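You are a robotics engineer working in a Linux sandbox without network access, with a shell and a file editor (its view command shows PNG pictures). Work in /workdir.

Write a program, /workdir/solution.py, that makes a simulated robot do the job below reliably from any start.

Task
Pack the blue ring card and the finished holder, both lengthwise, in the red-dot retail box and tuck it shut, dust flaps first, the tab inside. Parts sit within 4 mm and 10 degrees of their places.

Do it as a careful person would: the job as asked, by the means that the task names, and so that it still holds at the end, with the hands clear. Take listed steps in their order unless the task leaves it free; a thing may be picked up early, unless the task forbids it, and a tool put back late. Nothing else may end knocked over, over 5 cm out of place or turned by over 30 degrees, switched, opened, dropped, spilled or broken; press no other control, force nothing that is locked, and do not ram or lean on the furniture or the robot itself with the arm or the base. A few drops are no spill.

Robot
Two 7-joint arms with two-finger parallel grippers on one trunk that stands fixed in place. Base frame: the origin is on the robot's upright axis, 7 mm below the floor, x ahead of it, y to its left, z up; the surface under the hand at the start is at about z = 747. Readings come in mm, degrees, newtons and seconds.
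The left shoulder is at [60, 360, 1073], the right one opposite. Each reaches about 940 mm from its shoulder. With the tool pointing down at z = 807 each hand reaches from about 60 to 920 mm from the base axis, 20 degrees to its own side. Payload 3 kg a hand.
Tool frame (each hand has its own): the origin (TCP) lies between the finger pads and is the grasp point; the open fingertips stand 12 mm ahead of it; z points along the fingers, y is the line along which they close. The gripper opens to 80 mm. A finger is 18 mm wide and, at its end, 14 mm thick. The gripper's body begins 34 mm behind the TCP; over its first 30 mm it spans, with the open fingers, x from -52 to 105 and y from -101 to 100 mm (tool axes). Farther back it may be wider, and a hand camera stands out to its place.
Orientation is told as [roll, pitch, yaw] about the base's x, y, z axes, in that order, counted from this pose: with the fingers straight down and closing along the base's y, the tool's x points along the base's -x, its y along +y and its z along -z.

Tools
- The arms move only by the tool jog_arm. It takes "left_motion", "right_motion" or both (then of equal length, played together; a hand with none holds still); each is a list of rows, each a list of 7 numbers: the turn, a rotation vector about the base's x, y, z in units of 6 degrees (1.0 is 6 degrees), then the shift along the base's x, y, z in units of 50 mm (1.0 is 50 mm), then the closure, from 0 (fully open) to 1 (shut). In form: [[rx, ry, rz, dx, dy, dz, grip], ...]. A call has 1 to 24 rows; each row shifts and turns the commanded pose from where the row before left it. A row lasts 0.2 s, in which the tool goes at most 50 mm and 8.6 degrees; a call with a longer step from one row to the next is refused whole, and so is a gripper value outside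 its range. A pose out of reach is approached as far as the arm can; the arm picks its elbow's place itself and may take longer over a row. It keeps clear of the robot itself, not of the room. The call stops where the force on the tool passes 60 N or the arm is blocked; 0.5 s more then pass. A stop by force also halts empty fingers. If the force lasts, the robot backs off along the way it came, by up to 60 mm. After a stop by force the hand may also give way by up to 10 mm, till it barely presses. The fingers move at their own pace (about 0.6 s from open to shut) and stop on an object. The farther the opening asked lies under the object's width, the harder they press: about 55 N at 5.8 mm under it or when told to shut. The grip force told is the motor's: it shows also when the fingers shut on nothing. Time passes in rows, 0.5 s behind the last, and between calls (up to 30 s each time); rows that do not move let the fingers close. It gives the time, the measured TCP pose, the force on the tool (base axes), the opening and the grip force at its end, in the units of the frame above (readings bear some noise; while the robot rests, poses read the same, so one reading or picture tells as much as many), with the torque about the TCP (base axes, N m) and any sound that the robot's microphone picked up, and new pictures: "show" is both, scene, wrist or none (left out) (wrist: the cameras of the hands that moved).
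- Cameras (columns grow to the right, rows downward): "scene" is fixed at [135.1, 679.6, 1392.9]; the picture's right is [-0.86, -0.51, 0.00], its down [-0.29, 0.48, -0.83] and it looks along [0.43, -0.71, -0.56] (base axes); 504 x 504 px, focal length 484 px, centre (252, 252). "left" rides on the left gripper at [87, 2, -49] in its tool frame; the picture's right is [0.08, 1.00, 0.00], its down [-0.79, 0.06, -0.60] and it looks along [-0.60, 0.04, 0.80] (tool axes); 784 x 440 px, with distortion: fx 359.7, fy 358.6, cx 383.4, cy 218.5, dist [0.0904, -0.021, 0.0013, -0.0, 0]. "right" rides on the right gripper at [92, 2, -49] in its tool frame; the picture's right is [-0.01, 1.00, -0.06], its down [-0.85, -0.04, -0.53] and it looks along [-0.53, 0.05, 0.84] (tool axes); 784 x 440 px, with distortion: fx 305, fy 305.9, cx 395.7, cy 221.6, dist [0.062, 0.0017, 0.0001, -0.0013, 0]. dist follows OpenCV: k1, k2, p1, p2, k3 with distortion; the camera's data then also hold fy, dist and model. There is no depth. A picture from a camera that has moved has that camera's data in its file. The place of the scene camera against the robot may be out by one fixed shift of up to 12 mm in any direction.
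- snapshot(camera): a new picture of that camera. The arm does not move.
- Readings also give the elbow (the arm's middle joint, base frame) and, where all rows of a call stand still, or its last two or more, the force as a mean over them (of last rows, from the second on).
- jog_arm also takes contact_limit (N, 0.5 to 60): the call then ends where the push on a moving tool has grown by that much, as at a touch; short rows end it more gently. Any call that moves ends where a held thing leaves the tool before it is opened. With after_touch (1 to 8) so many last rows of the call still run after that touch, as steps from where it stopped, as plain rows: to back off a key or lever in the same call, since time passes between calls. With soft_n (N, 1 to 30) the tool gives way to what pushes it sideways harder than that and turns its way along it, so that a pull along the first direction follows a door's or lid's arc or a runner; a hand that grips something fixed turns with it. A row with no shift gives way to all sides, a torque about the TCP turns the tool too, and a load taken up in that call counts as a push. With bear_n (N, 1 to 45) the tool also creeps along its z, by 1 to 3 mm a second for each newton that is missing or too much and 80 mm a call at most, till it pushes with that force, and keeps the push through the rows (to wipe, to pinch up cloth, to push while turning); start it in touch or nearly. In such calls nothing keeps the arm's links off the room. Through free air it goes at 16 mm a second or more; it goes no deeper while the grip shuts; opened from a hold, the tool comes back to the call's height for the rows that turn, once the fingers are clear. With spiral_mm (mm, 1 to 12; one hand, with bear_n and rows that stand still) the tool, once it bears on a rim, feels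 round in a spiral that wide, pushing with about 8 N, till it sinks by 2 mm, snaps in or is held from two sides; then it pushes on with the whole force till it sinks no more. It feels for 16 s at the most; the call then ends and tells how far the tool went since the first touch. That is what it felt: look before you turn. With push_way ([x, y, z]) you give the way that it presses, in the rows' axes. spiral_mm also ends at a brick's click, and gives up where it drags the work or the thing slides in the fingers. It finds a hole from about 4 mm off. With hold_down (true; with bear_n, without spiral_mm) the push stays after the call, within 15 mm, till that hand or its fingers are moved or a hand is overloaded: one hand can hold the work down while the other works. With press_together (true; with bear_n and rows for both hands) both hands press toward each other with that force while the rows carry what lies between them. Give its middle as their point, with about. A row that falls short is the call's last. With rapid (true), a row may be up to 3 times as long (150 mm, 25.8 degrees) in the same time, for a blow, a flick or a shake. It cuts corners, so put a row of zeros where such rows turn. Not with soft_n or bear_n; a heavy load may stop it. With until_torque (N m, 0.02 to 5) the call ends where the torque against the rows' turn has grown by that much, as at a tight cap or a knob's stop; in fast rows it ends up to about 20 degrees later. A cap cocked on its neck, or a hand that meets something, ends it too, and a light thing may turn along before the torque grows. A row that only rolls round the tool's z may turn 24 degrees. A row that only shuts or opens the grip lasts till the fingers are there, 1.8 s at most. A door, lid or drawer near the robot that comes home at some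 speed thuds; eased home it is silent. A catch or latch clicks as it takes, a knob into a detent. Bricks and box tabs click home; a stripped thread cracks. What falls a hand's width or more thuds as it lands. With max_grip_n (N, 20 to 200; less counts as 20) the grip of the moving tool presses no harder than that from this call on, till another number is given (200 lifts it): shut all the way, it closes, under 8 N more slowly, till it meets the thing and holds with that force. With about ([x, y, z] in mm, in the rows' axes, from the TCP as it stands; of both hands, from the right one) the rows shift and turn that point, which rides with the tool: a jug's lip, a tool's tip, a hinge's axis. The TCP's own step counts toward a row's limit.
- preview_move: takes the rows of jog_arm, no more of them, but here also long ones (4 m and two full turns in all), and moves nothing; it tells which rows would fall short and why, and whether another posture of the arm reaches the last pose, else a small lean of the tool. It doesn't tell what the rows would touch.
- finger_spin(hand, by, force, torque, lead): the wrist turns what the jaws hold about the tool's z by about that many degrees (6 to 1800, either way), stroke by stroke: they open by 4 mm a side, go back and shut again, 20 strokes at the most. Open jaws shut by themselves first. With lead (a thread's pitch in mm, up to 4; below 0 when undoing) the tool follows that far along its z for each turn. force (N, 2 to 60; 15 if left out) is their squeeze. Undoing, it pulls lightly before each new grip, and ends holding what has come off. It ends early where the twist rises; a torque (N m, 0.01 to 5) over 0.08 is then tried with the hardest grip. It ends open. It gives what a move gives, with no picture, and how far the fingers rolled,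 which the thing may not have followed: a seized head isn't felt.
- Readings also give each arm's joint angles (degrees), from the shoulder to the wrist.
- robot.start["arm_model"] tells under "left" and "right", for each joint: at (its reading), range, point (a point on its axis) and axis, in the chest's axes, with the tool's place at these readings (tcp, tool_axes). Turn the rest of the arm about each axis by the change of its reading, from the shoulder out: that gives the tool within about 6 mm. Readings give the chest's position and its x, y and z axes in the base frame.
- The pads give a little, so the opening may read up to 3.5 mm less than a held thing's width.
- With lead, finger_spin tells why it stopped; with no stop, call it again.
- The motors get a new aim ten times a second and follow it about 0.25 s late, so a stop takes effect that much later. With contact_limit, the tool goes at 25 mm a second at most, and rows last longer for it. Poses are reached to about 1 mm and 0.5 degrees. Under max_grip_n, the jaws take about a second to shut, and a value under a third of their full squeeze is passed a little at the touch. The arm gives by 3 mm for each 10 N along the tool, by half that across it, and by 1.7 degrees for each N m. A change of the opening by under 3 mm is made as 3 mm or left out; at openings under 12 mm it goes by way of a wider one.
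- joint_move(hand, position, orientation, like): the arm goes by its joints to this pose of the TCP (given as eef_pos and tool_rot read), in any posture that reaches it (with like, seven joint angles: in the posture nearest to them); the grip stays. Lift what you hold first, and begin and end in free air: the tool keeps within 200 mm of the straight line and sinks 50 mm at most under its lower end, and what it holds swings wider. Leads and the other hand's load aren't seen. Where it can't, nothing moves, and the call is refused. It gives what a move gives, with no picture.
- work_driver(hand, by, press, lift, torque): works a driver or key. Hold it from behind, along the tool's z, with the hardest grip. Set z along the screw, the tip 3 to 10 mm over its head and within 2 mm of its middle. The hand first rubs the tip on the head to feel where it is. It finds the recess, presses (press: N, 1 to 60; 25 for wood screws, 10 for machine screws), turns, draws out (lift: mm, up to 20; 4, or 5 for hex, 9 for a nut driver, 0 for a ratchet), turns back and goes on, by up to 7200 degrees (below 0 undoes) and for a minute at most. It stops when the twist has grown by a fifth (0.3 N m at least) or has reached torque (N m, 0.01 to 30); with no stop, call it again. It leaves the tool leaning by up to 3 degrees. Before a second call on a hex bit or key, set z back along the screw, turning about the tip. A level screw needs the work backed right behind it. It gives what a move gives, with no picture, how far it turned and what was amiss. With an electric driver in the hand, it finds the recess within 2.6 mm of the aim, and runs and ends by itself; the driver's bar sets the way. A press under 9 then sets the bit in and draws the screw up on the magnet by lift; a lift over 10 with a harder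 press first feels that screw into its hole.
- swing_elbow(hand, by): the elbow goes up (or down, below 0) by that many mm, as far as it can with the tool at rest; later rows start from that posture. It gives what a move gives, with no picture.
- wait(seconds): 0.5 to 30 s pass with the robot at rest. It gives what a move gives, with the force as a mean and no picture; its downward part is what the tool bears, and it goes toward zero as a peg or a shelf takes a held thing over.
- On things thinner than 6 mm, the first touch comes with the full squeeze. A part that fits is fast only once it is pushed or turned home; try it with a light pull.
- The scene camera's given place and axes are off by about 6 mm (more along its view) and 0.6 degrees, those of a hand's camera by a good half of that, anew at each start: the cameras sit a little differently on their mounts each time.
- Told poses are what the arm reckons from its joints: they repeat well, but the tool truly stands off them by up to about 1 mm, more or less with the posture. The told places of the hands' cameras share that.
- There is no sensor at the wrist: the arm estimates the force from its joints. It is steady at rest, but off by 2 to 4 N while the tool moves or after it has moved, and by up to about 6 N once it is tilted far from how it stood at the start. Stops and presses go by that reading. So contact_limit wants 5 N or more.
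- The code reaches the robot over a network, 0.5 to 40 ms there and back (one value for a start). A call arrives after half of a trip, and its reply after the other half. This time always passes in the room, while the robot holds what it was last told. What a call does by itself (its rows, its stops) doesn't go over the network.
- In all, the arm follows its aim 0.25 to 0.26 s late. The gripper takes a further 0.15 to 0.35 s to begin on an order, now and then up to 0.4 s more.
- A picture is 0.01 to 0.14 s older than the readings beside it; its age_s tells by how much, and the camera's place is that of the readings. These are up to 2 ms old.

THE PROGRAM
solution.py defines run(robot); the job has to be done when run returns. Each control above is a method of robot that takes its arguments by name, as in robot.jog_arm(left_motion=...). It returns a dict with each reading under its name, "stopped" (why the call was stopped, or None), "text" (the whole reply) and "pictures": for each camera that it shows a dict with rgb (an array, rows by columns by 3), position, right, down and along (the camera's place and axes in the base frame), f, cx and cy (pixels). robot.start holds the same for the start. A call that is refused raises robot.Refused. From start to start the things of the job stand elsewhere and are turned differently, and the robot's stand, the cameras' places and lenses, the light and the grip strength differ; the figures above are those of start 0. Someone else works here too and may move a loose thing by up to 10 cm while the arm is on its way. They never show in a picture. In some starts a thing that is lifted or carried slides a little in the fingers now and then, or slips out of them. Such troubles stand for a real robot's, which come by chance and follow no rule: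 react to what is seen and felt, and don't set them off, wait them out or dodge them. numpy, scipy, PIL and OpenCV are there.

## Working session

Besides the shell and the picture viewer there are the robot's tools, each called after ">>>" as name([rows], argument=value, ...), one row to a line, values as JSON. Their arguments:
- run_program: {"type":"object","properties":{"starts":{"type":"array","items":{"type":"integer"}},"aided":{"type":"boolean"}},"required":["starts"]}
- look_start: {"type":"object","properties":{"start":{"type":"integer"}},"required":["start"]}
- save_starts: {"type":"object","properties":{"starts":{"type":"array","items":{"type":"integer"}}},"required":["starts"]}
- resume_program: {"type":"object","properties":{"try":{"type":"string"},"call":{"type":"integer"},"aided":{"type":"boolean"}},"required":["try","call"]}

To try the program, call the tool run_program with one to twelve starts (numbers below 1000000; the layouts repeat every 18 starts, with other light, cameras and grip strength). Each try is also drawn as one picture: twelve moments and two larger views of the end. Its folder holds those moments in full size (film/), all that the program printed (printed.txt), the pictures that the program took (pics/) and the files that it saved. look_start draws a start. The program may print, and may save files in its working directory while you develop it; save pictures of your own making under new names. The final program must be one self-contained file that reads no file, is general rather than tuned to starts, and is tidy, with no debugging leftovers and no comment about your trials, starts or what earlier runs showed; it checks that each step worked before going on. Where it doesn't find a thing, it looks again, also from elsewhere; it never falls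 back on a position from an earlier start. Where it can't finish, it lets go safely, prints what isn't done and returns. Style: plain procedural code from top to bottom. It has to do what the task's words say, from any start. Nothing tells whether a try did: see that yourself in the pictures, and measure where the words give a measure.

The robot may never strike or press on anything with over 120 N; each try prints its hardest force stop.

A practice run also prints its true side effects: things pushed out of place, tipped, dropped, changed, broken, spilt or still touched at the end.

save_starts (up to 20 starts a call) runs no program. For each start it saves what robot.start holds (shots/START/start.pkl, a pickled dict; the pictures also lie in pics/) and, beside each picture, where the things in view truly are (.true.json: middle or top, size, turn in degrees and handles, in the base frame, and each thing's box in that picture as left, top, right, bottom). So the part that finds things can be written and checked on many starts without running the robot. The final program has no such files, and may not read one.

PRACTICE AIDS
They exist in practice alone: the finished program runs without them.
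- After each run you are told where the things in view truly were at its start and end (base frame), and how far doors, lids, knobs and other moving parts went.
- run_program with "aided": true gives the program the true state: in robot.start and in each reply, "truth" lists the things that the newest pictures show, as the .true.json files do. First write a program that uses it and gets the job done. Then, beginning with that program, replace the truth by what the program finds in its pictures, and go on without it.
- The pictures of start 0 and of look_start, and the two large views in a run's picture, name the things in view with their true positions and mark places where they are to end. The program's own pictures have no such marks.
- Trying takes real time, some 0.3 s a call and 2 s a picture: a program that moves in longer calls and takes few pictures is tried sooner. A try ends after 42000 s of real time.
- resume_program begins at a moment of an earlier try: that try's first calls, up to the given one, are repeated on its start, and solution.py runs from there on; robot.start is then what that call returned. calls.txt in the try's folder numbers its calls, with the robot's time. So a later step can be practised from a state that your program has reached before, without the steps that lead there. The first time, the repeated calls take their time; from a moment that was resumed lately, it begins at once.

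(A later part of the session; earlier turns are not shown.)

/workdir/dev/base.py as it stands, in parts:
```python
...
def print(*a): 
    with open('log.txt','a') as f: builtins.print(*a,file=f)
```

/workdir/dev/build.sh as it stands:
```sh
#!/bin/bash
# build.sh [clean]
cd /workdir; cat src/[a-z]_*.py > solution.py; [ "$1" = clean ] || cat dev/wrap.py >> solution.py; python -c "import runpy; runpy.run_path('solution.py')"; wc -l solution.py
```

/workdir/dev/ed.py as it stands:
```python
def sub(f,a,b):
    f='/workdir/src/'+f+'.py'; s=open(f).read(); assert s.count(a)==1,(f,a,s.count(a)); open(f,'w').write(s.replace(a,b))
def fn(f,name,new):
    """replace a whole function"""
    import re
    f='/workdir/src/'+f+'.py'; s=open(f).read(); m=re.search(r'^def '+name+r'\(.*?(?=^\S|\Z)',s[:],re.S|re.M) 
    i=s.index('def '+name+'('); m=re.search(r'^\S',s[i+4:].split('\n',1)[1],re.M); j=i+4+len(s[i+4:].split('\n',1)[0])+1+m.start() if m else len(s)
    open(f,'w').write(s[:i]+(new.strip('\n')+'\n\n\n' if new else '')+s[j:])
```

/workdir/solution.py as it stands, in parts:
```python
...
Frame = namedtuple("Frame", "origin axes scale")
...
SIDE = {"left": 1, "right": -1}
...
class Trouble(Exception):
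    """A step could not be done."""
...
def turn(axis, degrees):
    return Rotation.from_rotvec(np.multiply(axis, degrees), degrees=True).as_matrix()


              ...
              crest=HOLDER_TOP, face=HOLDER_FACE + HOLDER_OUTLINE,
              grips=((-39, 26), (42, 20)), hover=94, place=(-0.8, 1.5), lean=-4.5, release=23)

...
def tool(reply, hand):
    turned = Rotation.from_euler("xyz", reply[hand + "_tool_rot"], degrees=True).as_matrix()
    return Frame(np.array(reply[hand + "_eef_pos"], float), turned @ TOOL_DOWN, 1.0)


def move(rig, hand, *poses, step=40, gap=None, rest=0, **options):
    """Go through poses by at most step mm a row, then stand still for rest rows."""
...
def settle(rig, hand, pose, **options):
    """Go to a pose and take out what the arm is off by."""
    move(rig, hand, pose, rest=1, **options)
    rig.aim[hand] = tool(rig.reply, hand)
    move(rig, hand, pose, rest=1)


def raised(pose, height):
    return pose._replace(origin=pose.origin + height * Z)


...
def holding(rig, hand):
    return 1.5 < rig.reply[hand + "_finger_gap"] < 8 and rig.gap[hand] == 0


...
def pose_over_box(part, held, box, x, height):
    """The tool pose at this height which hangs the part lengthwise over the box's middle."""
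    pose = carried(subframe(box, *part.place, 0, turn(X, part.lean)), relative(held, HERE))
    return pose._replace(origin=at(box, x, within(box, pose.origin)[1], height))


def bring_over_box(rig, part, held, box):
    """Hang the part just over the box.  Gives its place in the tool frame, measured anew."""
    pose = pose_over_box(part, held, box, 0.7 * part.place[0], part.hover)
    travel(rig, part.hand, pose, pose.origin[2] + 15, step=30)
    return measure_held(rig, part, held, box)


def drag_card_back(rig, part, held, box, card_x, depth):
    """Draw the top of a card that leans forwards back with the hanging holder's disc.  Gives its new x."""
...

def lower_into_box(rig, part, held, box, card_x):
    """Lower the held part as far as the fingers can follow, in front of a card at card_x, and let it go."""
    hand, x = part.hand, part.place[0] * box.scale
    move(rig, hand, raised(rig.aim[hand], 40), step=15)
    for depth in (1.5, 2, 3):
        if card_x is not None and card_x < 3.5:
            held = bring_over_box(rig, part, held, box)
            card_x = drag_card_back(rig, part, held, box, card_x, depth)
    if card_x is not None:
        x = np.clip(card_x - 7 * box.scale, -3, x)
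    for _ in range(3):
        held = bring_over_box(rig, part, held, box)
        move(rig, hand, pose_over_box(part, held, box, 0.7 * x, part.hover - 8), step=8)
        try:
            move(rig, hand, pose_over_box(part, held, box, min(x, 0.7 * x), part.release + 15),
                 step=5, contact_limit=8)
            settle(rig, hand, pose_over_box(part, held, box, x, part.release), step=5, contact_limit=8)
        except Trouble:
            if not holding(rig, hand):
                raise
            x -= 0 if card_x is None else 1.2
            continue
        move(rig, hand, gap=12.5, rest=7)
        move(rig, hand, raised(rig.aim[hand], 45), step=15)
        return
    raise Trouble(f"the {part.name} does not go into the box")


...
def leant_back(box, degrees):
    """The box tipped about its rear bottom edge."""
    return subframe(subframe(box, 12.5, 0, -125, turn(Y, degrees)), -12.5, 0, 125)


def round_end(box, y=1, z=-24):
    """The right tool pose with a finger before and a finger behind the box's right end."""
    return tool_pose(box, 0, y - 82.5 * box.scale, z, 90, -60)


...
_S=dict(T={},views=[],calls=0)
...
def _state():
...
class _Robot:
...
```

```bash
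cd /workdir; cat > /tmp/e5.py <<'EOF'
exec(open('/workdir/dev/ed.py').read())
fn('f_job','lower_into_box','''
def lower_into_box(rig, part, held, box, card_x):
    """Lower the held part as far as the fingers can follow, in front of a card at card_x, and let it go."""
    hand, x = part.hand, part.place[0] * box.scale
    move(rig, hand, raised(rig.aim[hand], 40), step=15)
    for depth in (1.5, 2, 3):
        if card_x is not None and card_x < 3.5:
            held = bring_over_box(rig, part, held, box)
            card_x = drag_card_back(rig, part, held, box, card_x, depth)
    if card_x is not None:
        x = np.clip(card_x - 7 * box.scale, -3, x)
    for way_in in x - np.array([2.5, 3.5, 4.5]):
        held = bring_over_box(rig, part, held, box)
        move(rig, hand, pose_over_box(part, held, box, way_in, part.hover - 8), step=8)
        try:
            move(rig, hand, pose_over_box(part, held, box, way_in, part.release + 3), step=5, contact_limit=8)
            settle(rig, hand, pose_over_box(part, held, box, x, part.release), step=1.5)
        except Trouble:
            if not holding(rig, hand):
                raise
            continue
        move(rig, hand, gap=12.5, rest=7)
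        move(rig, hand, raised(rig.aim[hand], 45), step=15)
        return
    raise Trouble(f"the {part.name} does not go into the box")
''')
sub('f_job','pose_over_box(part, held, box, 0.7 * part.place[0], part.hover)','pose_over_box(part, held, box, part.place[0] - 2.5, part.hover)')
sub('b_models','lean=-4.5','lean=-5')
EOF
python /tmp/e5.py; dev/build.sh; grep -E "measure_box BOX" runs/049_start68/log.txt; sed -n '295,299p' runs/049_start68/calls.txt | cut -c1-100
cat > dev/x7_tail.py <<'EOF'

def run(robot):
    r=_Robot(robot); rig=SimpleNamespace(robot=r,reply=robot.start,mount={})
    rig.aim={h:tool(rig.reply,h) for h in SIDE}; rig.gap={'left':56,'right':25.9}
    s=_S['T']['packing pallet']['size'][0]/620
    box=Frame(np.zeros(3),turn(Z,5.2),s); box=box._replace(origin=np.array([532.8,26.9,844.3])-round_end(box).origin)
    st=lambda:'|'.join(_state().split('|')[:3])
    rig.aim['right']=round_end(leant_back(box,2.4))
    move(rig,'right',round_end(leant_back(box,6.76)),step=0.4); move(rig,'right',gap=25*s+5,rest=3)
    for a in np.arange(5,-0.1,-0.33):
        move(rig,'right',round_end(leant_back(box,a)),step=0.2); print(f'{a:.1f}',rig.reply['right_eef_pos'][0],_S['T']['red-dot retail box lid']['pivot'][0],st())
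EOF
cat dev/x7_tail.py >> solution.py
```

```text
991 solution.py
  166 measure_box BOX 0.88 [-0.  -0.3 -0.6] [ 0.  0. -0.] s-0.2 0.3s
  240 measure_box BOX 0.84 [-0.3  0.  -0.5] [0.  0.  0.1] s-0.2 0.4s
  256 measure_box BOX 0.86 [ 0.9  0.  -0.3] [0.  2.6 0. ] s-0.2 0.3s
295 390.1 s jog_arm
296 390.8 s jog_arm
297 390.8 s snapshot
298 395.5 s jog_arm
299 397.1 s jog_arm
```

>>> resume_program(try="049_start68", call=297, aided=true)

```text
start 68: the program ran to its end; ended at 418 s after 18 calls; force stops 0; side effects: the hand isn't clear of retail ring; picture: runs/050_start68/film.png
truly, at the start (base frame, mm): ring card middle [446.0, -104.0, 795.0], turned 95.0 degrees; finished holder middle [418.0, 283.0, 770.0], turned 154.0 degrees; red-dot retail box left dust flap middle [520.0, 187.0, 877.0], turned to 92.0 degrees (shut 0.0, open 90.0); red-dot retail box right dust flap middle [534.0, 26.0, 877.0], turned to 92.0 degrees (shut 0.0, open 90.0); red-dot retail box tuck tab middle [541.0, 107.0, 897.0], turned to 20.0 degrees (shut 90.0, open 22.0); red-dot retail box lid middle [540.0, 107.0, 880.0], turned to 100.0 degrees (shut 0.0, open 110.0); red-dot retail box middle [527.0, 106.0, 807.0], turned -85.0 degrees; packing pallet middle [487.0, 103.0, 759.0], turned -85.0 degrees; green-sealed box middle [606.0, 619.0, 800.0], turned -95.0 degrees; retail box leaflet middle [785.0, 213.0, 866.0], turned -75.0 degrees; red-sealed box middle [664.0, 612.0, 800.0], turned -95.0 degrees
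truly, at the end (base frame, mm): red-dot retail box lid middle [526.0, 107.0, 869.0], turned to -0.0 degrees (shut 0.0, open 110.0); red-dot retail box middle [526.0, 107.0, 807.0], turned -85.0 degrees; packing pallet middle [487.0, 103.0, 759.0], turned -85.0 degrees; retail box leaflet middle [785.0, 213.0, 866.0], turned -75.0 degrees
truly, parts that move: red-dot retail box left dust flap turns from 0 (shut) to 90 (open) degrees: 92 at the start, -0 to 92 on the way, 0.9 at the end; red-dot retail box right dust flap turns from 0 (shut) to 90 (open) degrees: 92 at the start, -0 to 92 on the way, 0.9 at the end; red-dot retail box tuck tab turns from 90 (shut) to 22 (open) degrees: 20 at the start, -0 to 125 on the way, 88.2 at the end; red-dot retail box lid turns from 0 (shut) to 110 (open) degrees: 100 at the start, -0 to 175 on the way, -0 at the end
5.0 541.8 545.0 box t4 | card 7.1,1.4,-10 t4 y-180 h0 | holder -2.4,7.2,-34 t82 y0 h8 
4.7 541.6 545.0 box t4 | card 8.1,1.3,-10 t4 y-180 h0 | holder -1.4,7.1,-34 t82 y0 h8 
4.3 540.5 544.0 box t3 | card 7.1,1.4,-9 t4 y-180 h0 | holder -1.4,7.1,-33 t82 y0 h9 
4.0 540.5 544.0 box t3 | card 7.1,1.4,-9 t4 y-180 h0 | holder -1.4,7.1,-33 t82 y0 h9 
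3.7 539.4 543.0 box t3 | card 7.1,1.4,-9 t3 y-180 h0 | holder -1.4,7.1,-33 t83 y0 h9 
3.3 539.4 542.0 box t2 | card 7.1,1.4,-9 t3 y-180 h0 | holder -1.4,7.1,-33 t83 y0 h9 
3.0 538.2 541.0 box t2 | card 7.1,1.4,-9 t2 y-180 h0 | holder -0.4,7.1,-33 t84 y0 h8 
2.7 538.1 541.0 box t2 | card 7.1,1.4,-9 t2 y-180 h0 | holder -0.4,7.1,-33 t85 y0 h8 
2.4 536.7 539.0 box t1 | card 7.1,1.4,-9 t1 y-180 h0 | holder -2.4,7.2,-33 t90 y-1 h8 
2.0 536.8 539.0 box t1 | card 7.1,1.4,-9 t1 y-180 h0 | holder -2.4,7.2,-33 t89 y-1 h8 
1.7 535.7 538.0 box t0 | card 7.1,1.4,-9 t0 y-180 h0 | holder -2.4,7.2,-34 t90 y-1 h8 
1.4 535.6 538.0 box t0 | card 7.1,1.4,-9 t0 y-180 h0 | holder -2.4,7.2,-34 t90 y-1 h8 
1.0 534.7 537.0 box t0 | card 7.1,1.4,-9 t0 y-180 h0 | holder -2.4,7.2,-34 t90 y-1 h8 
0.7 534.6 537.0 box t0 | card 7.1,1.4,-9 t0 y-180 h0 | holder -2.4,7.2,-34 t90 y-1 h8 
0.4 533.5 537.0 box t0 | card 7.1,1.4,-9 t0 y-180 h0 | holder -2.4,7.2,-34 t90 y-1 h8 
0.0 533.5 537.0 box t0 | card 7.1,1.4,-9 t0 y-180 h0 | holder -2.4,7.2,-34 t90 y-1 h8
```

```bash
cd /workdir && cat src/f_job.py
```

```text
# --------------------------------------------------------- filling the box

def bend_lid_back(rig, box):
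    """Crease the lid backwards, so that it leaves room for the fingers.  Gives the box and views of it."""
    box, _ = measure_box(rig, "right", box)
    for deeper in range(3):
        path = [tool_pose(box, x, 0, z, 90) for x, z in
                ((-6, 60), (-6, 26), (8, 24), (24, 21), (32, 17), (32, 13 - deeper), (20, 25), (0, 45))]
        move(rig, "right", raised(path[0], 15), path[0], gap=1, rest=4)
        move(rig, "right", *path[1:6], step=6, rest=4)
        move(rig, "right", *path[6:], step=6)
        box, views = measure_box(rig, "right", box)
        _, angle, support = tilt_about_hinge(views, TAB_INSIDE, subframe(box, *HINGE), 110, 170, (0, 0, 2.5))
        if support > 0.66 and angle > 118:
            return box, views
    raise Trouble("the lid does not stay open")


def clearance(pose, box):
    """The distance between the hand's body or camera and the open box."""
    grid = np.mgrid[-13:38:10, -83:84:8.3, -60:31:10].reshape(3, -1).T
    points = within(pose, box.origin + grid @ box.axes.T)
    blocks = (((-33, -103, -140), (33, 103, -32)), ((-55, -35, -140), (115, 35, -28)))
    return min(np.linalg.norm(points - np.clip(points, *block), axis=1).min() for block in blocks)


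def choose_grip(part, found, box):
    """The first grip that suits the wrist and keeps the hand off the box."""
    side, grips = SIDE[part.hand], []
    for y, z in part.grips:
        spot = Frame(subframe(found, 0, y, z).origin, turn(Z, heading(found)), 1.0)
        grips += [tool_pose(spot, 0, 0, 0, yaw) for yaw in (-90 * side, 90 * side)
                  if abs((heading(found) + yaw + 50 * side + 180) % 360 - 180) < 145]
    return max(grips, key=lambda grip: min(clearance(grip, box), 8))


def pick(rig, part, box):
    """Take a part by its top edge.  Gives the grip, and the part in the tool frame."""
    hand = part.hand
    for _ in range(4):
        found = find_part(rig, part, box)
        if part is RING_CARD and abs(heading(found)) > 90:
            found = subframe(found, 0, 0, 0, turn(Z, 180))
        grip = choose_grip(part, found, box)
        travel(rig, hand, raised(grip, 35), box.origin[2] + 65)
        views = look(rig, hand, [raised(grip, 35)], gap=30)
        again, support = fit(views, part.crest, found, shift=(5, 0, 0), tilt=(0, 0, 3), blurs=(2, 1))
        if support < 0.45:
            continue
        grip = carried(again, relative(found, grip))
        settle(rig, hand, grip, step=10, contact_limit=10)
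        move(rig, hand, gap=0, rest=1, max_grip_n=45)
        if holding(rig, hand):
            return grip, relative(grip, again)
        move(rig, hand, gap=30, rest=4)
    raise Trouble(f"the {part.name} could not be gripped")


def measure_held(rig, part, held, box):
    """See with the other hand how the part hangs over the box, in the tool frame."""
    lift_elbow(rig, part.hand)
    for bearing, z, pitch in ((35, 160, -21), (50, 160, -21), (33, 100, -28)):
        post = tool_pose(subframe(box, 0, 0, 0, turn(Z, bearing * SIDE[part.hand])), -198, 0, z, 0, pitch)
        view, = look(rig, OTHER[part.hand], [post], gap=80)
        park(rig, OTHER[part.hand], box)
        seen, box_support = fit([view], BOX_FRONT, box, shift=(0, 6, 6))
        hand = tool(rig.reply, part.hand)
        found, support = fit([carried(box, relative(seen, view))], part.face, carried(hand, held),
                             shift=(0, 16, 20), tilt=(18, 0, 0), seeds=3000)
        if support > 0.6 and box_support > 0.4:
            return relative(hand, found)
    raise Trouble(f"the {part.name} was not seen hanging over the box")


def pose_over_box(part, held, box, x, height):
    """The tool pose at this height which hangs the part lengthwise over the box's middle."""
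    pose = carried(subframe(box, *part.place, 0, turn(X, part.lean)), relative(held, HERE))
    return pose._replace(origin=at(box, x, within(box, pose.origin)[1], height))


def bring_over_box(rig, part, held, box):
    """Hang the part just over the box.  Gives its place in the tool frame, measured anew."""
    pose = pose_over_box(part, held, box, part.place[0] - 2.5, part.hover)
    travel(rig, part.hand, pose, pose.origin[2] + 15, step=30)
    return measure_held(rig, part, held, box)


def drag_card_back(rig, part, held, box, card_x, depth):
    """Draw the top of a card that leans forwards back with the hanging holder's disc.  Gives its new x."""
    disc = subframe(carried(pose_over_box(part, held, box, 0, 0), held), 0, -45, 0)
    touch = (28 + CARD_TOP) * box.scale - within(box, disc.origin)[2]
    start, end = max(card_x - 1, -6.5 * box.scale), 7 * box.scale
    path = [pose_over_box(part, held, box, x, touch + z) for x, z in
            ((0, 30), (0, 6), (start, 4), (start, -depth), (end, -depth), (end, 4), (0, 6))]
    move(rig, part.hand, *path[:2], step=5, contact_limit=8)
    move(rig, part.hand, *path[2:], step=1.5)
    move(rig, part.hand, raised(path[-1], 45), step=15)
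    side = np.sign(path[0].axes[:, 0] @ box.axes[:, 1])
    view, = look(rig, part.hand, [tool_pose(box, 38, 15 * side, part.hover + 10, -65 * side)], gap=0)
    return card_in_box(view, box)


def lower_into_box(rig, part, held, box, card_x):
    """Lower the held part as far as the fingers can follow, in front of a card at card_x, and let it go."""
    hand, x = part.hand, part.place[0] * box.scale
    move(rig, hand, raised(rig.aim[hand], 40), step=15)
    for depth in (1.5, 2, 3):
        if card_x is not None and card_x < 3.5:
            held = bring_over_box(rig, part, held, box)
            card_x = drag_card_back(rig, part, held, box, card_x, depth)
    if card_x is not None:
        x = np.clip(card_x - 7 * box.scale, -3, x)
    for way_in in x - np.array([2.5, 3.5, 4.5]):
        held = bring_over_box(rig, part, held, box)
        move(rig, hand, pose_over_box(part, held, box, way_in, part.hover - 8), step=8)
        try:
            move(rig, hand, pose_over_box(part, held, box, way_in, part.release + 3), step=5, contact_limit=8)
            settle(rig, hand, pose_over_box(part, held, box, x, part.release), step=1.5)
        except Trouble:
            if not holding(rig, hand):
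                raise
            continue
        move(rig, hand, gap=12.5, rest=7)
        move(rig, hand, raised(rig.aim[hand], 45), step=15)
        return
    raise Trouble(f"the {part.name} does not go into the box")


def set_down(rig, hand):
    """Lower what the hand holds until it touches, and open the fingers a little."""
    if holding(rig, hand):
        with suppress(Trouble):
            move(rig, hand, raised(rig.aim[hand], -200), step=5, contact_limit=8)
    move(rig, hand, gap=min(rig.reply[hand + "_finger_gap"] + 12, 80), rest=5)


def pack(rig, part, box, views):
    """Put a part into the box, just measured in these views.  Gives the box and the part's place in it."""
    for _ in range(3):
        card_x = None if part is RING_CARD else card_in_box(views[1], box)
        grip, held = pick(rig, part, box)
        try:
            lower_into_box(rig, part, held, box, card_x)
            went_in = True
        except Trouble as trouble:
            print(f"Looking again: {trouble}.")
            went_in = False
            if holding(rig, part.hand):
                travel(rig, part.hand, raised(grip, 30), box.origin[2] + part.hover + 15, step=25)
            set_down(rig, part.hand)
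        box, views = measure_box(rig, part.hand, box)
        place = place_in_box(rig, part, box, views[1])
        hidden_by_card = went_in and (card_in_box(views[1], box) or 0) < 0
        if place is not None or hidden_by_card:
            return box, place
    raise Trouble(f"the {part.name} is not in the box")


# -------------------------------------------------------- shutting the box

def fold_flap(rig, box, end):
    """Sweep the dust flap at one end inwards and crease it."""
    hinge = subframe(box, 0, 82 * end, 0, turn(Z, 90 * end))
    for deeper in range(3):
        path = [tool_pose(box, -1.5, end * (82.5 * box.scale + y), z + TIP, 0) for y, z in
                ((23, 45), (23, 8), (-3, 8), (-9, 3), (-19, 2), (-19, -1 - deeper))]
        travel(rig, "left", path[0], path[0].origin[2])
        move(rig, "left", gap=1, rest=1)
        move(rig, "left", path[1], step=20)
        move(rig, "left", *path[2:], step=6, rest=4)
        move(rig, "left", raised(path[-1], 50), step=15)
        views = look(rig, "left", [tool_pose(box, 45, 85 * end, 70, 0)])
        model = mirrored(FLAP, Y) if end > 0 else FLAP
        _, angle, support = tilt_about_hinge(views, model, hinge, 0, 80, (0, 2, 0))
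        if support > 0.5 and angle < 65:
            return
    raise Trouble("a dust flap does not stay folded")


def leant_back(box, degrees):
    """The box tipped about its rear bottom edge."""
    return subframe(subframe(box, 12.5, 0, -125, turn(Y, degrees)), -12.5, 0, 125)


def round_end(box, y=1, z=-24):
    """The right tool pose with a finger before and a finger behind the box's right end."""
    return tool_pose(box, 0, y - 82.5 * box.scale, z, 90, -60)


def steady_box(rig, box):
    """Hold the box loosely and lean it back; a brisk tip first stands its contents against the rear wall."""
    travel(rig, "right", round_end(box, -60, 60), box.origin[2] + 100, gap=45)
    move(rig, "right", round_end(box, -35, -5))
    settle(rig, "right", round_end(box), step=10)
    move(rig, "right", gap=25 * box.scale + 1.5, rest=4)
    move(rig, "right", round_end(leant_back(box, 2 * BOX_LEAN)))
    move(rig, "right", round_end(leant_back(box, BOX_LEAN - 0.2)), step=0.4)


def release_box(rig, box):
    """Loosen the fingers while the box bears on its nest, ease it upright, and take the hand away."""
    move(rig, "right", round_end(leant_back(box, 2.6 * BOX_LEAN)), step=0.4)
    move(rig, "right", gap=25 * box.scale + 5, rest=3)
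    move(rig, "right", round_end(box), step=0.2)
    move(rig, "right", gap=45, rest=5)
    move(rig, "right", round_end(box, -35, -5), round_end(box, -60, 60), step=15)


def pad_edge(box, x, z):
    """The left tool pose that puts the front finger's inner tip edge here."""
    return tool_pose(box, x + TUCK_GAP / 2, 0, z + TIP, -90)


def stand_lid_up(rig, box, tip):
    """Bring the lid upright with the insides of the fingers.  Gives the tab's new tip."""
    for further in range(5):
        if tip is None or tip[0] > 20:
            path = ((-8, 50), (-8, 18), (7.5 - 1.5 * further - TUCK_GAP, 18), (-33, 18), (-33, 50))
        elif tip[0] < 3:
            path = ((-20, 50), (-20, 18), (13 + 4 * further, 18), (-8, 18), (-8, 50))
        else:
            return tip
        path = [pad_edge(box, x, z) for x, z in path]
        travel(rig, "left", path[0], path[0].origin[2], gap=TUCK_GAP)
        move(rig, "left", *path[1:], step=4)
        tip, _ = inspect_lid(rig, box)
    raise Trouble("the lid does not stand upright")


def tuck_path(scale):
    """Where the pad's edge goes to curl the tab under the lid and lead it behind the front wall."""
    path = []
    for lid, tab in np.radians([(85, 85), (78, 102), (68, 113), (55, 116), (43, 117),
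                                (32, 117), (25, 114), (19, 109)]):
        x = HINGE[0] - 22.4 * np.cos(lid) - 7 * np.cos(lid - tab)
        z = HINGE[2] + 22.4 * np.sin(lid) + 7 * np.sin(lid - tab)
        path.append((scale * x + BOX_GIVE, scale * z))
    return path


def tuck_tab(rig, box, tip, lead):
    x, _, z = stand_lid_up(rig, box, tip)
    move(rig, "left", pad_edge(box, x + 5.3, z + 18))
    settle(rig, "left", pad_edge(box, x + 5.3, z + 4), step=8)
    path = [pad_edge(box, x + 5.3, z - 1)] + [pad_edge(box, u + lead, v) for u, v in tuck_path(box.scale)]
    move(rig, "left", *path, step=1.5, rest=2)
    move(rig, "left", pad_edge(box, -15, 3), step=0.8)
    move(rig, "left", pad_edge(box, -22, 12), pad_edge(box, -22, 45), step=6)


def press_lid(rig, box, depth):
    move(rig, "left", pad_edge(box, 2, 45), pad_edge(box, 2, 16), step=20)
    move(rig, "left", pad_edge(box, 2, 11), pad_edge(box, 0, 5), pad_edge(box, -0.5, -depth), step=1, rest=2)
    move(rig, "left", pad_edge(box, -0.5, 4), step=1)
    move(rig, "left", pad_edge(box, 2, 45), step=8)


def shut_lid(rig, box):
    """Tuck the tab and, once it is seen to be inside, press the lid home."""
    tip = None
    for lead in (0, 0, -1, 1.5, -2, 3):
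        tuck_tab(rig, box, tip, lead)
        tip, angle = inspect_lid(rig, box)
        for depth in (0, 1.5, 3):
            if angle is None:
                break
            press_lid(rig, box, depth)
            tip, angle = inspect_lid(rig, box)
            if angle is not None and angle < 5:
                return
    raise Trouble("the lid does not stay shut with its tab inside")


def let_go(rig):
    """Free each hand and draw it back along its fingers."""
    for hand in SIDE:
        try:
            rig.aim[hand] = tool(rig.reply, hand)
            set_down(rig, hand)
            back = subframe(rig.aim[hand], 0, 0, -50)
            move(rig, hand, back, raised(back, 60), step=15)
        except (Trouble, rig.robot.Refused) as trouble:
            print(f"The {hand} hand could not draw back: {trouble}")


def run(robot):
    rig = SimpleNamespace(robot=robot, reply=robot.start, mount={})
    rig.aim = {hand: tool(rig.reply, hand) for hand in SIDE}
    rig.gap = {hand: min(robot.start[hand + "_finger_gap"], 80) for hand in SIDE}
    to_do = ["pack the ring card", "pack the holder", "fold the dust flaps", "tuck the box shut"]
    try:
        for hand in SIDE:
            park(rig, OTHER[hand], BENCH)
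            calibrate(rig, hand)
        box = find_box(rig)
        park(rig, "left", box)
        box, views = bend_lid_back(rig, box)
        box, _ = pack(rig, RING_CARD, box, views)
        to_do.pop(0)

        park(rig, "right", box)
        box, views = measure_box(rig, "left", box)
        box, holder_y = pack(rig, HOLDER, box, views)
        to_do.pop(0)

        for end in (1, -1):
            fold_flap(rig, box, end)
        to_do.pop(0)

        park(rig, "left", box)
        upright, _ = measure_box(rig, "right", box)
        steady_box(rig, upright)
        box, views = measure_box(rig, "left", leant_back(box, BOX_LEAN))
        shut_lid(rig, box)
        release_box(rig, upright)
        print("The card and the holder are packed, and the box is tucked shut.")
        for part in misplaced(views[1], box, holder_y):
            print(f"Not done: the {part.name} was not seen within 4 mm of its place.")
    except (Trouble, robot.Refused) as trouble:
        print(f"Stopped: {trouble}. Not done: {', '.join(to_do)}.")
    let_go(rig)
```

```bash
cd /workdir && cat dev/build.sh && cat src/a_head.py src/d_move.py
```

```text
#!/bin/bash
# build.sh [clean]
cd /workdir; cat src/[a-z]_*.py > solution.py; [ "$1" = clean ] || cat dev/wrap.py >> solution.py; python -c "import runpy; runpy.run_path('solution.py')"; wc -l solution.py
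"""Pack the ring card and the holder into the red-dot retail box and tuck it shut.

Box frame: origin in the middle of the rim, x towards the lid's hinge, y along
the box to the left, z up.  Sizes are nominal millimetres; every frame carries
the scale that the cameras measured.
"""
from collections import namedtuple
from contextlib import suppress
from itertools import combinations
from types import SimpleNamespace

import cv2
import numpy as np
from scipy.spatial.transform import Rotation

Frame = namedtuple("Frame", "origin axes scale")
View = namedtuple("View", "origin axes lens dist rgb levels")
Part = namedtuple("Part", "name hand colour top rise model crest face grips hover place lean release")

X, Y, Z = np.eye(3)
HERE = Frame(np.zeros(3), np.eye(3), 1.0)
BENCH = Frame(np.array([530.0, 0.0, 880.0]), np.eye(3), 1.0)  # where the search begins
SIDE = {"left": 1, "right": -1}
OTHER = {"left": "right", "right": "left"}
TOOL_DOWN = np.diag([-1.0, 1.0, -1.0])
BRIGHT, DARK, ANY = np.ones(3) / 3, -np.ones(3) / 3, np.zeros(3)
RED, GREEN, BLUE = np.array([[1.0, -1.0, 0.0], [-1.0, 0.7, 0.0], [-1.0, -0.4, 1.0]])
PALE_BLUE, STEEL = np.array([[-0.5, -0.35, 1.0], [1.2, -0.5, -0.1]])
DOT_PLACE = np.array([-12.5, -67.3, -13.5])
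HINGE = (11.8, 0, 0.5)
CARD_TOP = -22.5  # the packed card's top edge against the rim
TIP = 12.0  # how far the fingertips stand ahead of the TCP
TUCK_GAP = 56
BOX_LEAN = 2.6  # degrees by which the box is leant back while it is shut
BOX_GIVE = 4.3  # how far the rim, the pad and the arms give while the tab is bent


class Trouble(Exception):
    """A step could not be done."""


class OutOfReach(Trouble):
    """An arm stopped short of a pose."""


# ---------------------------------------------------------------- geometry

def turn(axis, degrees):
    return Rotation.from_rotvec(np.multiply(axis, degrees), degrees=True).as_matrix()


def at(frame, x, y, z):
    """The base point that lies at these true millimetres in a frame."""
    return frame.origin + frame.axes @ [x, y, z]


def within(frame, point):
    return (point - frame.origin) @ frame.axes


def subframe(frame, x, y, z, axes=np.eye(3)):
    """A frame at these nominal millimetres in another one."""
    origin = frame.origin + frame.scale * frame.axes @ [x, y, z]
    return Frame(origin, frame.axes @ axes, frame.scale)


def relative(frame, inner):
    """Express inner (a frame or a view) in a frame's axes."""
    return inner._replace(origin=within(frame, inner.origin), axes=frame.axes.T @ inner.axes)


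def carried(frame, inner):
    """The opposite of relative."""
    return inner._replace(origin=at(frame, *inner.origin), axes=frame.axes @ inner.axes)


def tool_pose(frame, x, y, z, yaw, pitch=0):
    return carried(frame, Frame(np.array([x, y, z]), turn(Z, yaw) @ turn(Y, pitch) @ TOOL_DOWN, 1.0))


def heading(frame):
    return np.degrees(np.arctan2(frame.axes[1, 0], frame.axes[0, 0]))


# ------------------------------------------------------------------ motion

def tool(reply, hand):
    turned = Rotation.from_euler("xyz", reply[hand + "_tool_rot"], degrees=True).as_matrix()
    return Frame(np.array(reply[hand + "_eef_pos"], float), turned @ TOOL_DOWN, 1.0)


def move(rig, hand, *poses, step=40, gap=None, rest=0, **options):
    """Go through poses by at most step mm a row, then stand still for rest rows."""
    if gap is not None:
        rig.gap[hand] = gap
    rows = []
    for pose in poses:
        spin = Rotation.from_matrix(pose.axes @ rig.aim[hand].axes.T).as_rotvec(degrees=True)
        shift = pose.origin - rig.aim[hand].origin
        count = 1 + int(max(np.linalg.norm(shift) / step, np.linalg.norm(spin) / 8))
        rows += [[*(spin / 6 / count), *(shift / 50 / count)]] * count
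        rig.aim[hand] = pose
    rows = [[float(v) for v in (*row, 1 - rig.gap[hand] / 80)] for row in rows + [[0] * 6] * rest]
    for first in range(0, len(rows), 24):
        rig.reply = rig.robot.jog_arm(**{hand + "_motion": rows[first:first + 24]}, **options)
        if rig.reply["stopped"]:
            rig.aim[hand] = tool(rig.reply, hand)
            raise Trouble(rig.reply["stopped"])
        if "out of reach" in rig.reply["text"]:
            rig.aim[hand] = tool(rig.reply, hand)
            raise OutOfReach(f"the {hand} hand can't reach its place")


def settle(rig, hand, pose, **options):
    """Go to a pose and take out what the arm is off by."""
    move(rig, hand, pose, rest=1, **options)
    rig.aim[hand] = tool(rig.reply, hand)
    move(rig, hand, pose, rest=1)


def raised(pose, height):
    return pose._replace(origin=pose.origin + height * Z)


def travel(rig, hand, pose, height, **options):
    """Go to a pose by way of a base height, turning the wrist the way that it can."""
    start, middle = rig.aim[hand], 180 - 50 * SIDE[hand]
    a, b = ((heading(p) - middle + 180) % 360 for p in (start, pose))
    up, over = (raised(p, max(height - p.origin[2], 0)) for p in (start, pose))
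    upright = min(turn(Z, (b - a) / 2) @ start.axes, turn(Z, (a - b) / 2) @ pose.axes,
                  key=lambda axes: axes[2, 2])
    move(rig, hand, up, Frame((up.origin + over.origin) / 2, upright, 1.0), over, pose, **options)


def lift_elbow(rig, hand):
    """Swing an elbow that has sunk towards the other arm out of its way."""
    if SIDE[hand] * rig.reply[hand + "_elbow"][1] < 150:
        rig.reply = rig.robot.swing_elbow(hand=hand, by=250)


def park(rig, hand, box):
    lift_elbow(rig, OTHER[hand])
    travel(rig, hand, tool_pose(box, -70, 340 * SIDE[hand], 170, -50 * SIDE[hand]), box.origin[2] + 80)


def holding(rig, hand):
    return 1.5 < rig.reply[hand + "_finger_gap"] < 8 and rig.gap[hand] == 0


def photograph(rig, hand, poses, gap=56):
    """Take a picture as near to each pose as the arm gets.  Gives (picture, tool pose, finger gap)."""
    shots = []
    for pose in poses:
        with suppress(OutOfReach):
            travel(rig, hand, pose, pose.origin[2])
        move(rig, hand, gap=gap, rest=1 if gap == rig.gap[hand] else 6)
        picture = rig.robot.snapshot(camera=hand)["pictures"][hand]
        shots.append((picture, tool(rig.reply, hand), rig.reply[hand + "_finger_gap"]))
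    return shots


def look(rig, hand, poses, gap=56):
    """Views from the camera's true place, without the hand's own fingers."""
    views = []
    for picture, pose, opening in photograph(rig, hand, poses, gap):
        views.append(carried(pose, carried(rig.mount[hand], relative(pose, make_view(picture)))))
        blank_fingers(views[-1], pose, opening)
    return views


def survey_poses(hand, middle):
    return [tool_pose(middle, x, y * SIDE[hand], 225, 0, 10)
            for x, y in ((-170, 110), (-90, 190), (-170, 280))]


def look_across(rig, hand, box, places, height=75):
    """Look along the box from over these x."""
    return look(rig, hand, [tool_pose(box, x, 12 * SIDE[hand], height, -90 * SIDE[hand]) for x in places])
```

```bash
cd /workdir && python - <<'E'
exec(open('/workdir/dev/ed.py').read())
sub('f_job','''    move(rig, "right", round_end(box), step=0.2)
    move(rig, "right", gap=45, rest=5)''','''    for degrees in np.linspace(5, 0, 16):
        move(rig, "right", round_end(leant_back(box, degrees)), step=0.2)
    move(rig, "right", gap=45, rest=5)''')
E
dev/build.sh; cat src/e_find.py
```

```text
992 solution.py
# ---------------------------------------------------------- finding things

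def landmarks(shots):
    """Sight lines in the tool frame to spots that several pictures share; zero where one is unseen."""
    sift = cv2.SIFT_create(1500, contrastThreshold=0.015, enable_precise_upscale=True)
    features = [sift.detectAndCompute(picture["rgb"], None) for picture, _, _ in shots]
    rays = np.zeros((len(shots), len(features[0][0]), 3))
    for seen, (spots, looks), (picture, pose, _) in zip(rays, features, shots):
        if min(len(seen), len(spots)) < 2:
            continue
        view = relative(pose, make_view(picture))
        for best, second in cv2.BFMatcher().knnMatch(features[0][1], looks, k=2):
            if best.distance < 0.75 * second.distance:
                seen[best.queryIdx] = sight_line(view, spots[best.trainIdx].pt)
    on_fingers = np.linalg.norm(rays[1:] - rays[0], axis=2) < 0.01
    rays[1:][on_fingers] = 0
    return rays[:, rays.any(2).sum(0) > 3]


def solve_mount(shots):
    """The correction to a camera's told place that makes its sight lines meet; None if they don't."""
    rays = landmarks(shots)
    tools = np.array([pose.axes for _, pose, _ in shots])
    eyes = np.array([picture["position"] for picture, _, _ in shots])

    def misses(change, weights):
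        origins = (eyes + tools @ change[:3])[:, None]
        lines = rays @ (tools @ turn(change[3:], 1)).transpose(0, 2, 1)
        far, near = np.cross(lines, lines[0]), np.cross(lines, origins[0] - origins)
        nearness = -(weights * far * near).sum((0, 2)) / ((weights * near ** 2).sum((0, 2)) + 1e-9)
        return far + near * np.clip(nearness, 1 / 1000, 1 / 100)[:, None]

    change, seen = np.zeros(6), rays.any(2, keepdims=True)
    weights = 1.0 * seen
    for tolerance in np.geomspace(0.12, 0.003, 20):
        weights = seen / (1 + (misses(change, weights) ** 2).sum(2, keepdims=True) / tolerance ** 2) ** 2
        errors = np.array([(misses(change + nudge, weights) * np.sqrt(weights)).ravel()
                           for nudge in 0.01 * np.eye(7, 6)])
        change -= 0.01 * np.linalg.lstsq((errors[:6] - errors[6]).T, errors[6], rcond=None)[0]
    if ((weights > 0.25).sum((1, 2)) < 8).sum() > 2 or np.linalg.norm(change) > 25:
        return None
    eye, axes = within(shots[0][1], eyes[0]), turn(change[3:], 1)
    return Frame(eye + change[:3] - axes @ eye, axes, 1.0)


def calibrate(rig, hand):
    """Find how the camera truly sits on the hand, by shifting it and turning it about itself."""
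    picture = rig.robot.start["pictures"][hand]
    camera = relative(tool(rig.robot.start, hand), make_view(picture))
    camera = Frame(camera.origin, camera.axes, 1.0)
    steps = [((0, 0, 0), X, 0), ((80, 0, 0), Y, -10), ((-80, 0, 0), Y, 10), ((0, -60, 0), X, 0),
             ((0, 0, -70), X, 0)]
    steps += [((0, 0, 0), axis, way * angle) for axis, angle in ((Y, 33), (Z, 45), (X, 20)) for way in (1, -1)]
    for x, y in ((-45, 30), (10, -10), (-70, 90)):
        eye = carried(tool_pose(BENCH, x, y * SIDE[hand], 160, 0, -4), camera)
        poses = [carried(subframe(eye, *shift, turn(axis, angle)), relative(camera, HERE))
                 for shift, axis, angle in steps]
        rig.mount[hand] = solve_mount(photograph(rig, hand, poses, gap=80))
        if rig.mount[hand] is not None:
            return
    raise Trouble(f"the {hand} camera could not be calibrated")


def find_box(rig):
    """Search the bench with both hands for a red-dotted box on the green pallet, which gives the scale."""
    for x, y in ((0, 0), (-80, 60), (90, -60), (0, 170), (0, -170)):
        middle = subframe(BENCH, x, y, 0)
        for hand in SIDE:
            park(rig, hand, middle)
        views = [view for hand in SIDE for view in look(rig, hand, survey_poses(hand, middle))]
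        for dot in red_points(views):
            box, _ = fit(views, BOX, Frame(dot - 0.97 * DOT_PLACE, np.eye(3), 0.97),
                         shift=(25, 12, 6), tilt=(0, 0, 20), grow=0.1, seeds=3000)
            pallet, support = fit(views, PALLET, subframe(box, -40, 0, -125),
                                  shift=(8, 8, 10), tilt=(0, 0, 3), grow=0.06, seeds=1500)
            if support > 0.55:
                return box._replace(scale=pallet.scale)
    raise Trouble("the red-dot box was not found")


def measure_box(rig, hand, box):
    """The box as this hand sees it from close by, and the views."""
    for _ in range(3):
        views = look_across(rig, hand, box, (-90, 0, 45))
        found, support = fit(views, BOX, box, shift=(8, 8, 8), tilt=(0, 0, 2.5), seeds=2500)
        if support > 0.45:
            return found, views
        box = find_box(rig)
    raise Trouble("the box could not be measured")


def fit_standing(views, part, guess, reach):
    """Fit a part that stands on its edge, either way round."""
    return max((fit(views, part.model, subframe(guess, 0, 0, 0, turn(Z, way)),
                    shift=(reach, 2 * reach, 4), tilt=(3.5, 0, reach), seeds=2500) for way in (0, 180)),
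               key=lambda result: result[1])


def measure_standing(rig, part, guess, box):
    """Look along a standing part from close by; None if it isn't there."""
    side = SIDE[part.hand]
    level = Frame(guess.origin, turn(Z, (heading(guess) + 90 - 30 * side) % 180 - 90 + 30 * side), 1.0)
    height = box.origin[2] + 65 - guess.origin[2]
    views = look(rig, part.hand, [tool_pose(level, x, 10 * side, height, -90 * side) for x in (-70, 0, 70)])
    found, support = fit_standing(views, part, guess, 6)
    return found if support > 0.6 else None


def find_part(rig, part, box):
    """Search from several places for a standing part."""
    for x, y in ((30, 0), (0, 90), (150, 40), (50, -110)):
        views = look(rig, part.hand, survey_poses(part.hand, subframe(box, x, y * SIDE[part.hand], -70)))
        guesses = [fit_standing(views, part, subframe(line, 0, 0, -part.rise), 12)
                   for line in likely_lines(views, box, part.top, part.colour)]
        for guess, support in sorted(guesses, key=lambda result: -result[1])[:2]:
            found = support > 0.35 and measure_standing(rig, part, guess, box)
            if found:
                return found
    raise Trouble(f"the {part.name} was not found standing")


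def card_in_box(view, box):
    """Where the card's blue top edge lies across the box; None if it isn't inside."""
    across = np.arange(-12, 12, 0.5)
    colours = colours_at(view, box, [[(x, y, CARD_TOP) for y in range(-45, 46, 5)] for x in across])
    red, _, blue = np.nansum(colours, 1).T + 1e-6
    red *= np.percentile(blue / red, 15)
    excess = np.convolve(blue - red, np.hanning(15) / 7, "same")
    best = excess.argmax()
    return across[best] * box.scale if excess[best] > 0.22 * red[best] else None


def holder_in_box(view, box):
    """Where the holder lies along the box, by the dark notch at its hinge; None if it isn't seen inside."""
    x, y = np.mgrid[-10:4.0, 5:52.0]
    shade = colours_at(view, box, np.stack([x, y, np.full_like(x, -78)], -1)) @ BRIGHT
    notch = cv2.morphologyEx(cv2.GaussianBlur(shade, (0, 0), 0.8), cv2.MORPH_BLACKHAT, np.ones((1, 15)))
    notch[np.abs(y - 28.3) > 12] = 0
    return (y.flat[notch.argmax()] - 28.3) * box.scale if notch.max() > 0.33 * shade.mean() else None


def place_in_box(rig, part, box, view):
    """Where a part shows in the box, in this view or from a little to either side; None if it doesn't."""
    place_in = card_in_box if part is RING_CARD else holder_in_box
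    place = place_in(view, box)
    for x in (-8, 8):
        if place is None:
            place = place_in(look_across(rig, part.hand, box, [x])[0], box)
    return place


def misplaced(view, box, holder_y):
    """The parts that aren't seen within 4 mm of their places; holder_y is from before the flaps hid it."""
    holder_y = holder_in_box(view, box) if holder_y is None else holder_y
    seen = ((RING_CARD, card_in_box(view, box), RING_CARD.place[0]), (HOLDER, holder_y, 0))
    return [part for part, found, place in seen if found is None or abs(found - place) > 4]


def tilt_about_hinge(views, model, hinge, first, last, play):
    """The angle of a leaf from shut, searched between first and last."""
    guess = subframe(hinge, 0, 0, 0, turn(Y, (first + last) / 2 - 90))
    leaf, support = fit(views, model, guess, shift=play, tilt=(0, (last - first) / 2, 0),
                        blurs=(1,), seeds=3000)
    x, _, z = leaf.axes[:, 2] @ hinge.axes
    return leaf, np.degrees(np.arctan2(z, -x)), support


def inspect_lid(rig, box):
    """The tab's tip in the box frame, if the lid stands up, and the lid's angle, if its tab is inside."""
    views, hinge = look_across(rig, "left", box, (-70, 0, 45)), subframe(box, *HINGE)
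    leaf, _, _ = tilt_about_hinge(views, TAB_TIP, hinge, 40, 120, (0, 0, 2.5))
    if all(support_of([view], TAB_TIP, leaf) > 0.55 for view in views):
        return within(box, subframe(leaf, 0, 0, 33.7).origin), None
    _, angle, support = tilt_about_hinge(views, LID, hinge, -5, 40, (2.5, 0, 2.5))
    return None, (angle if support > 0.6 and angle < 37 else None)
```

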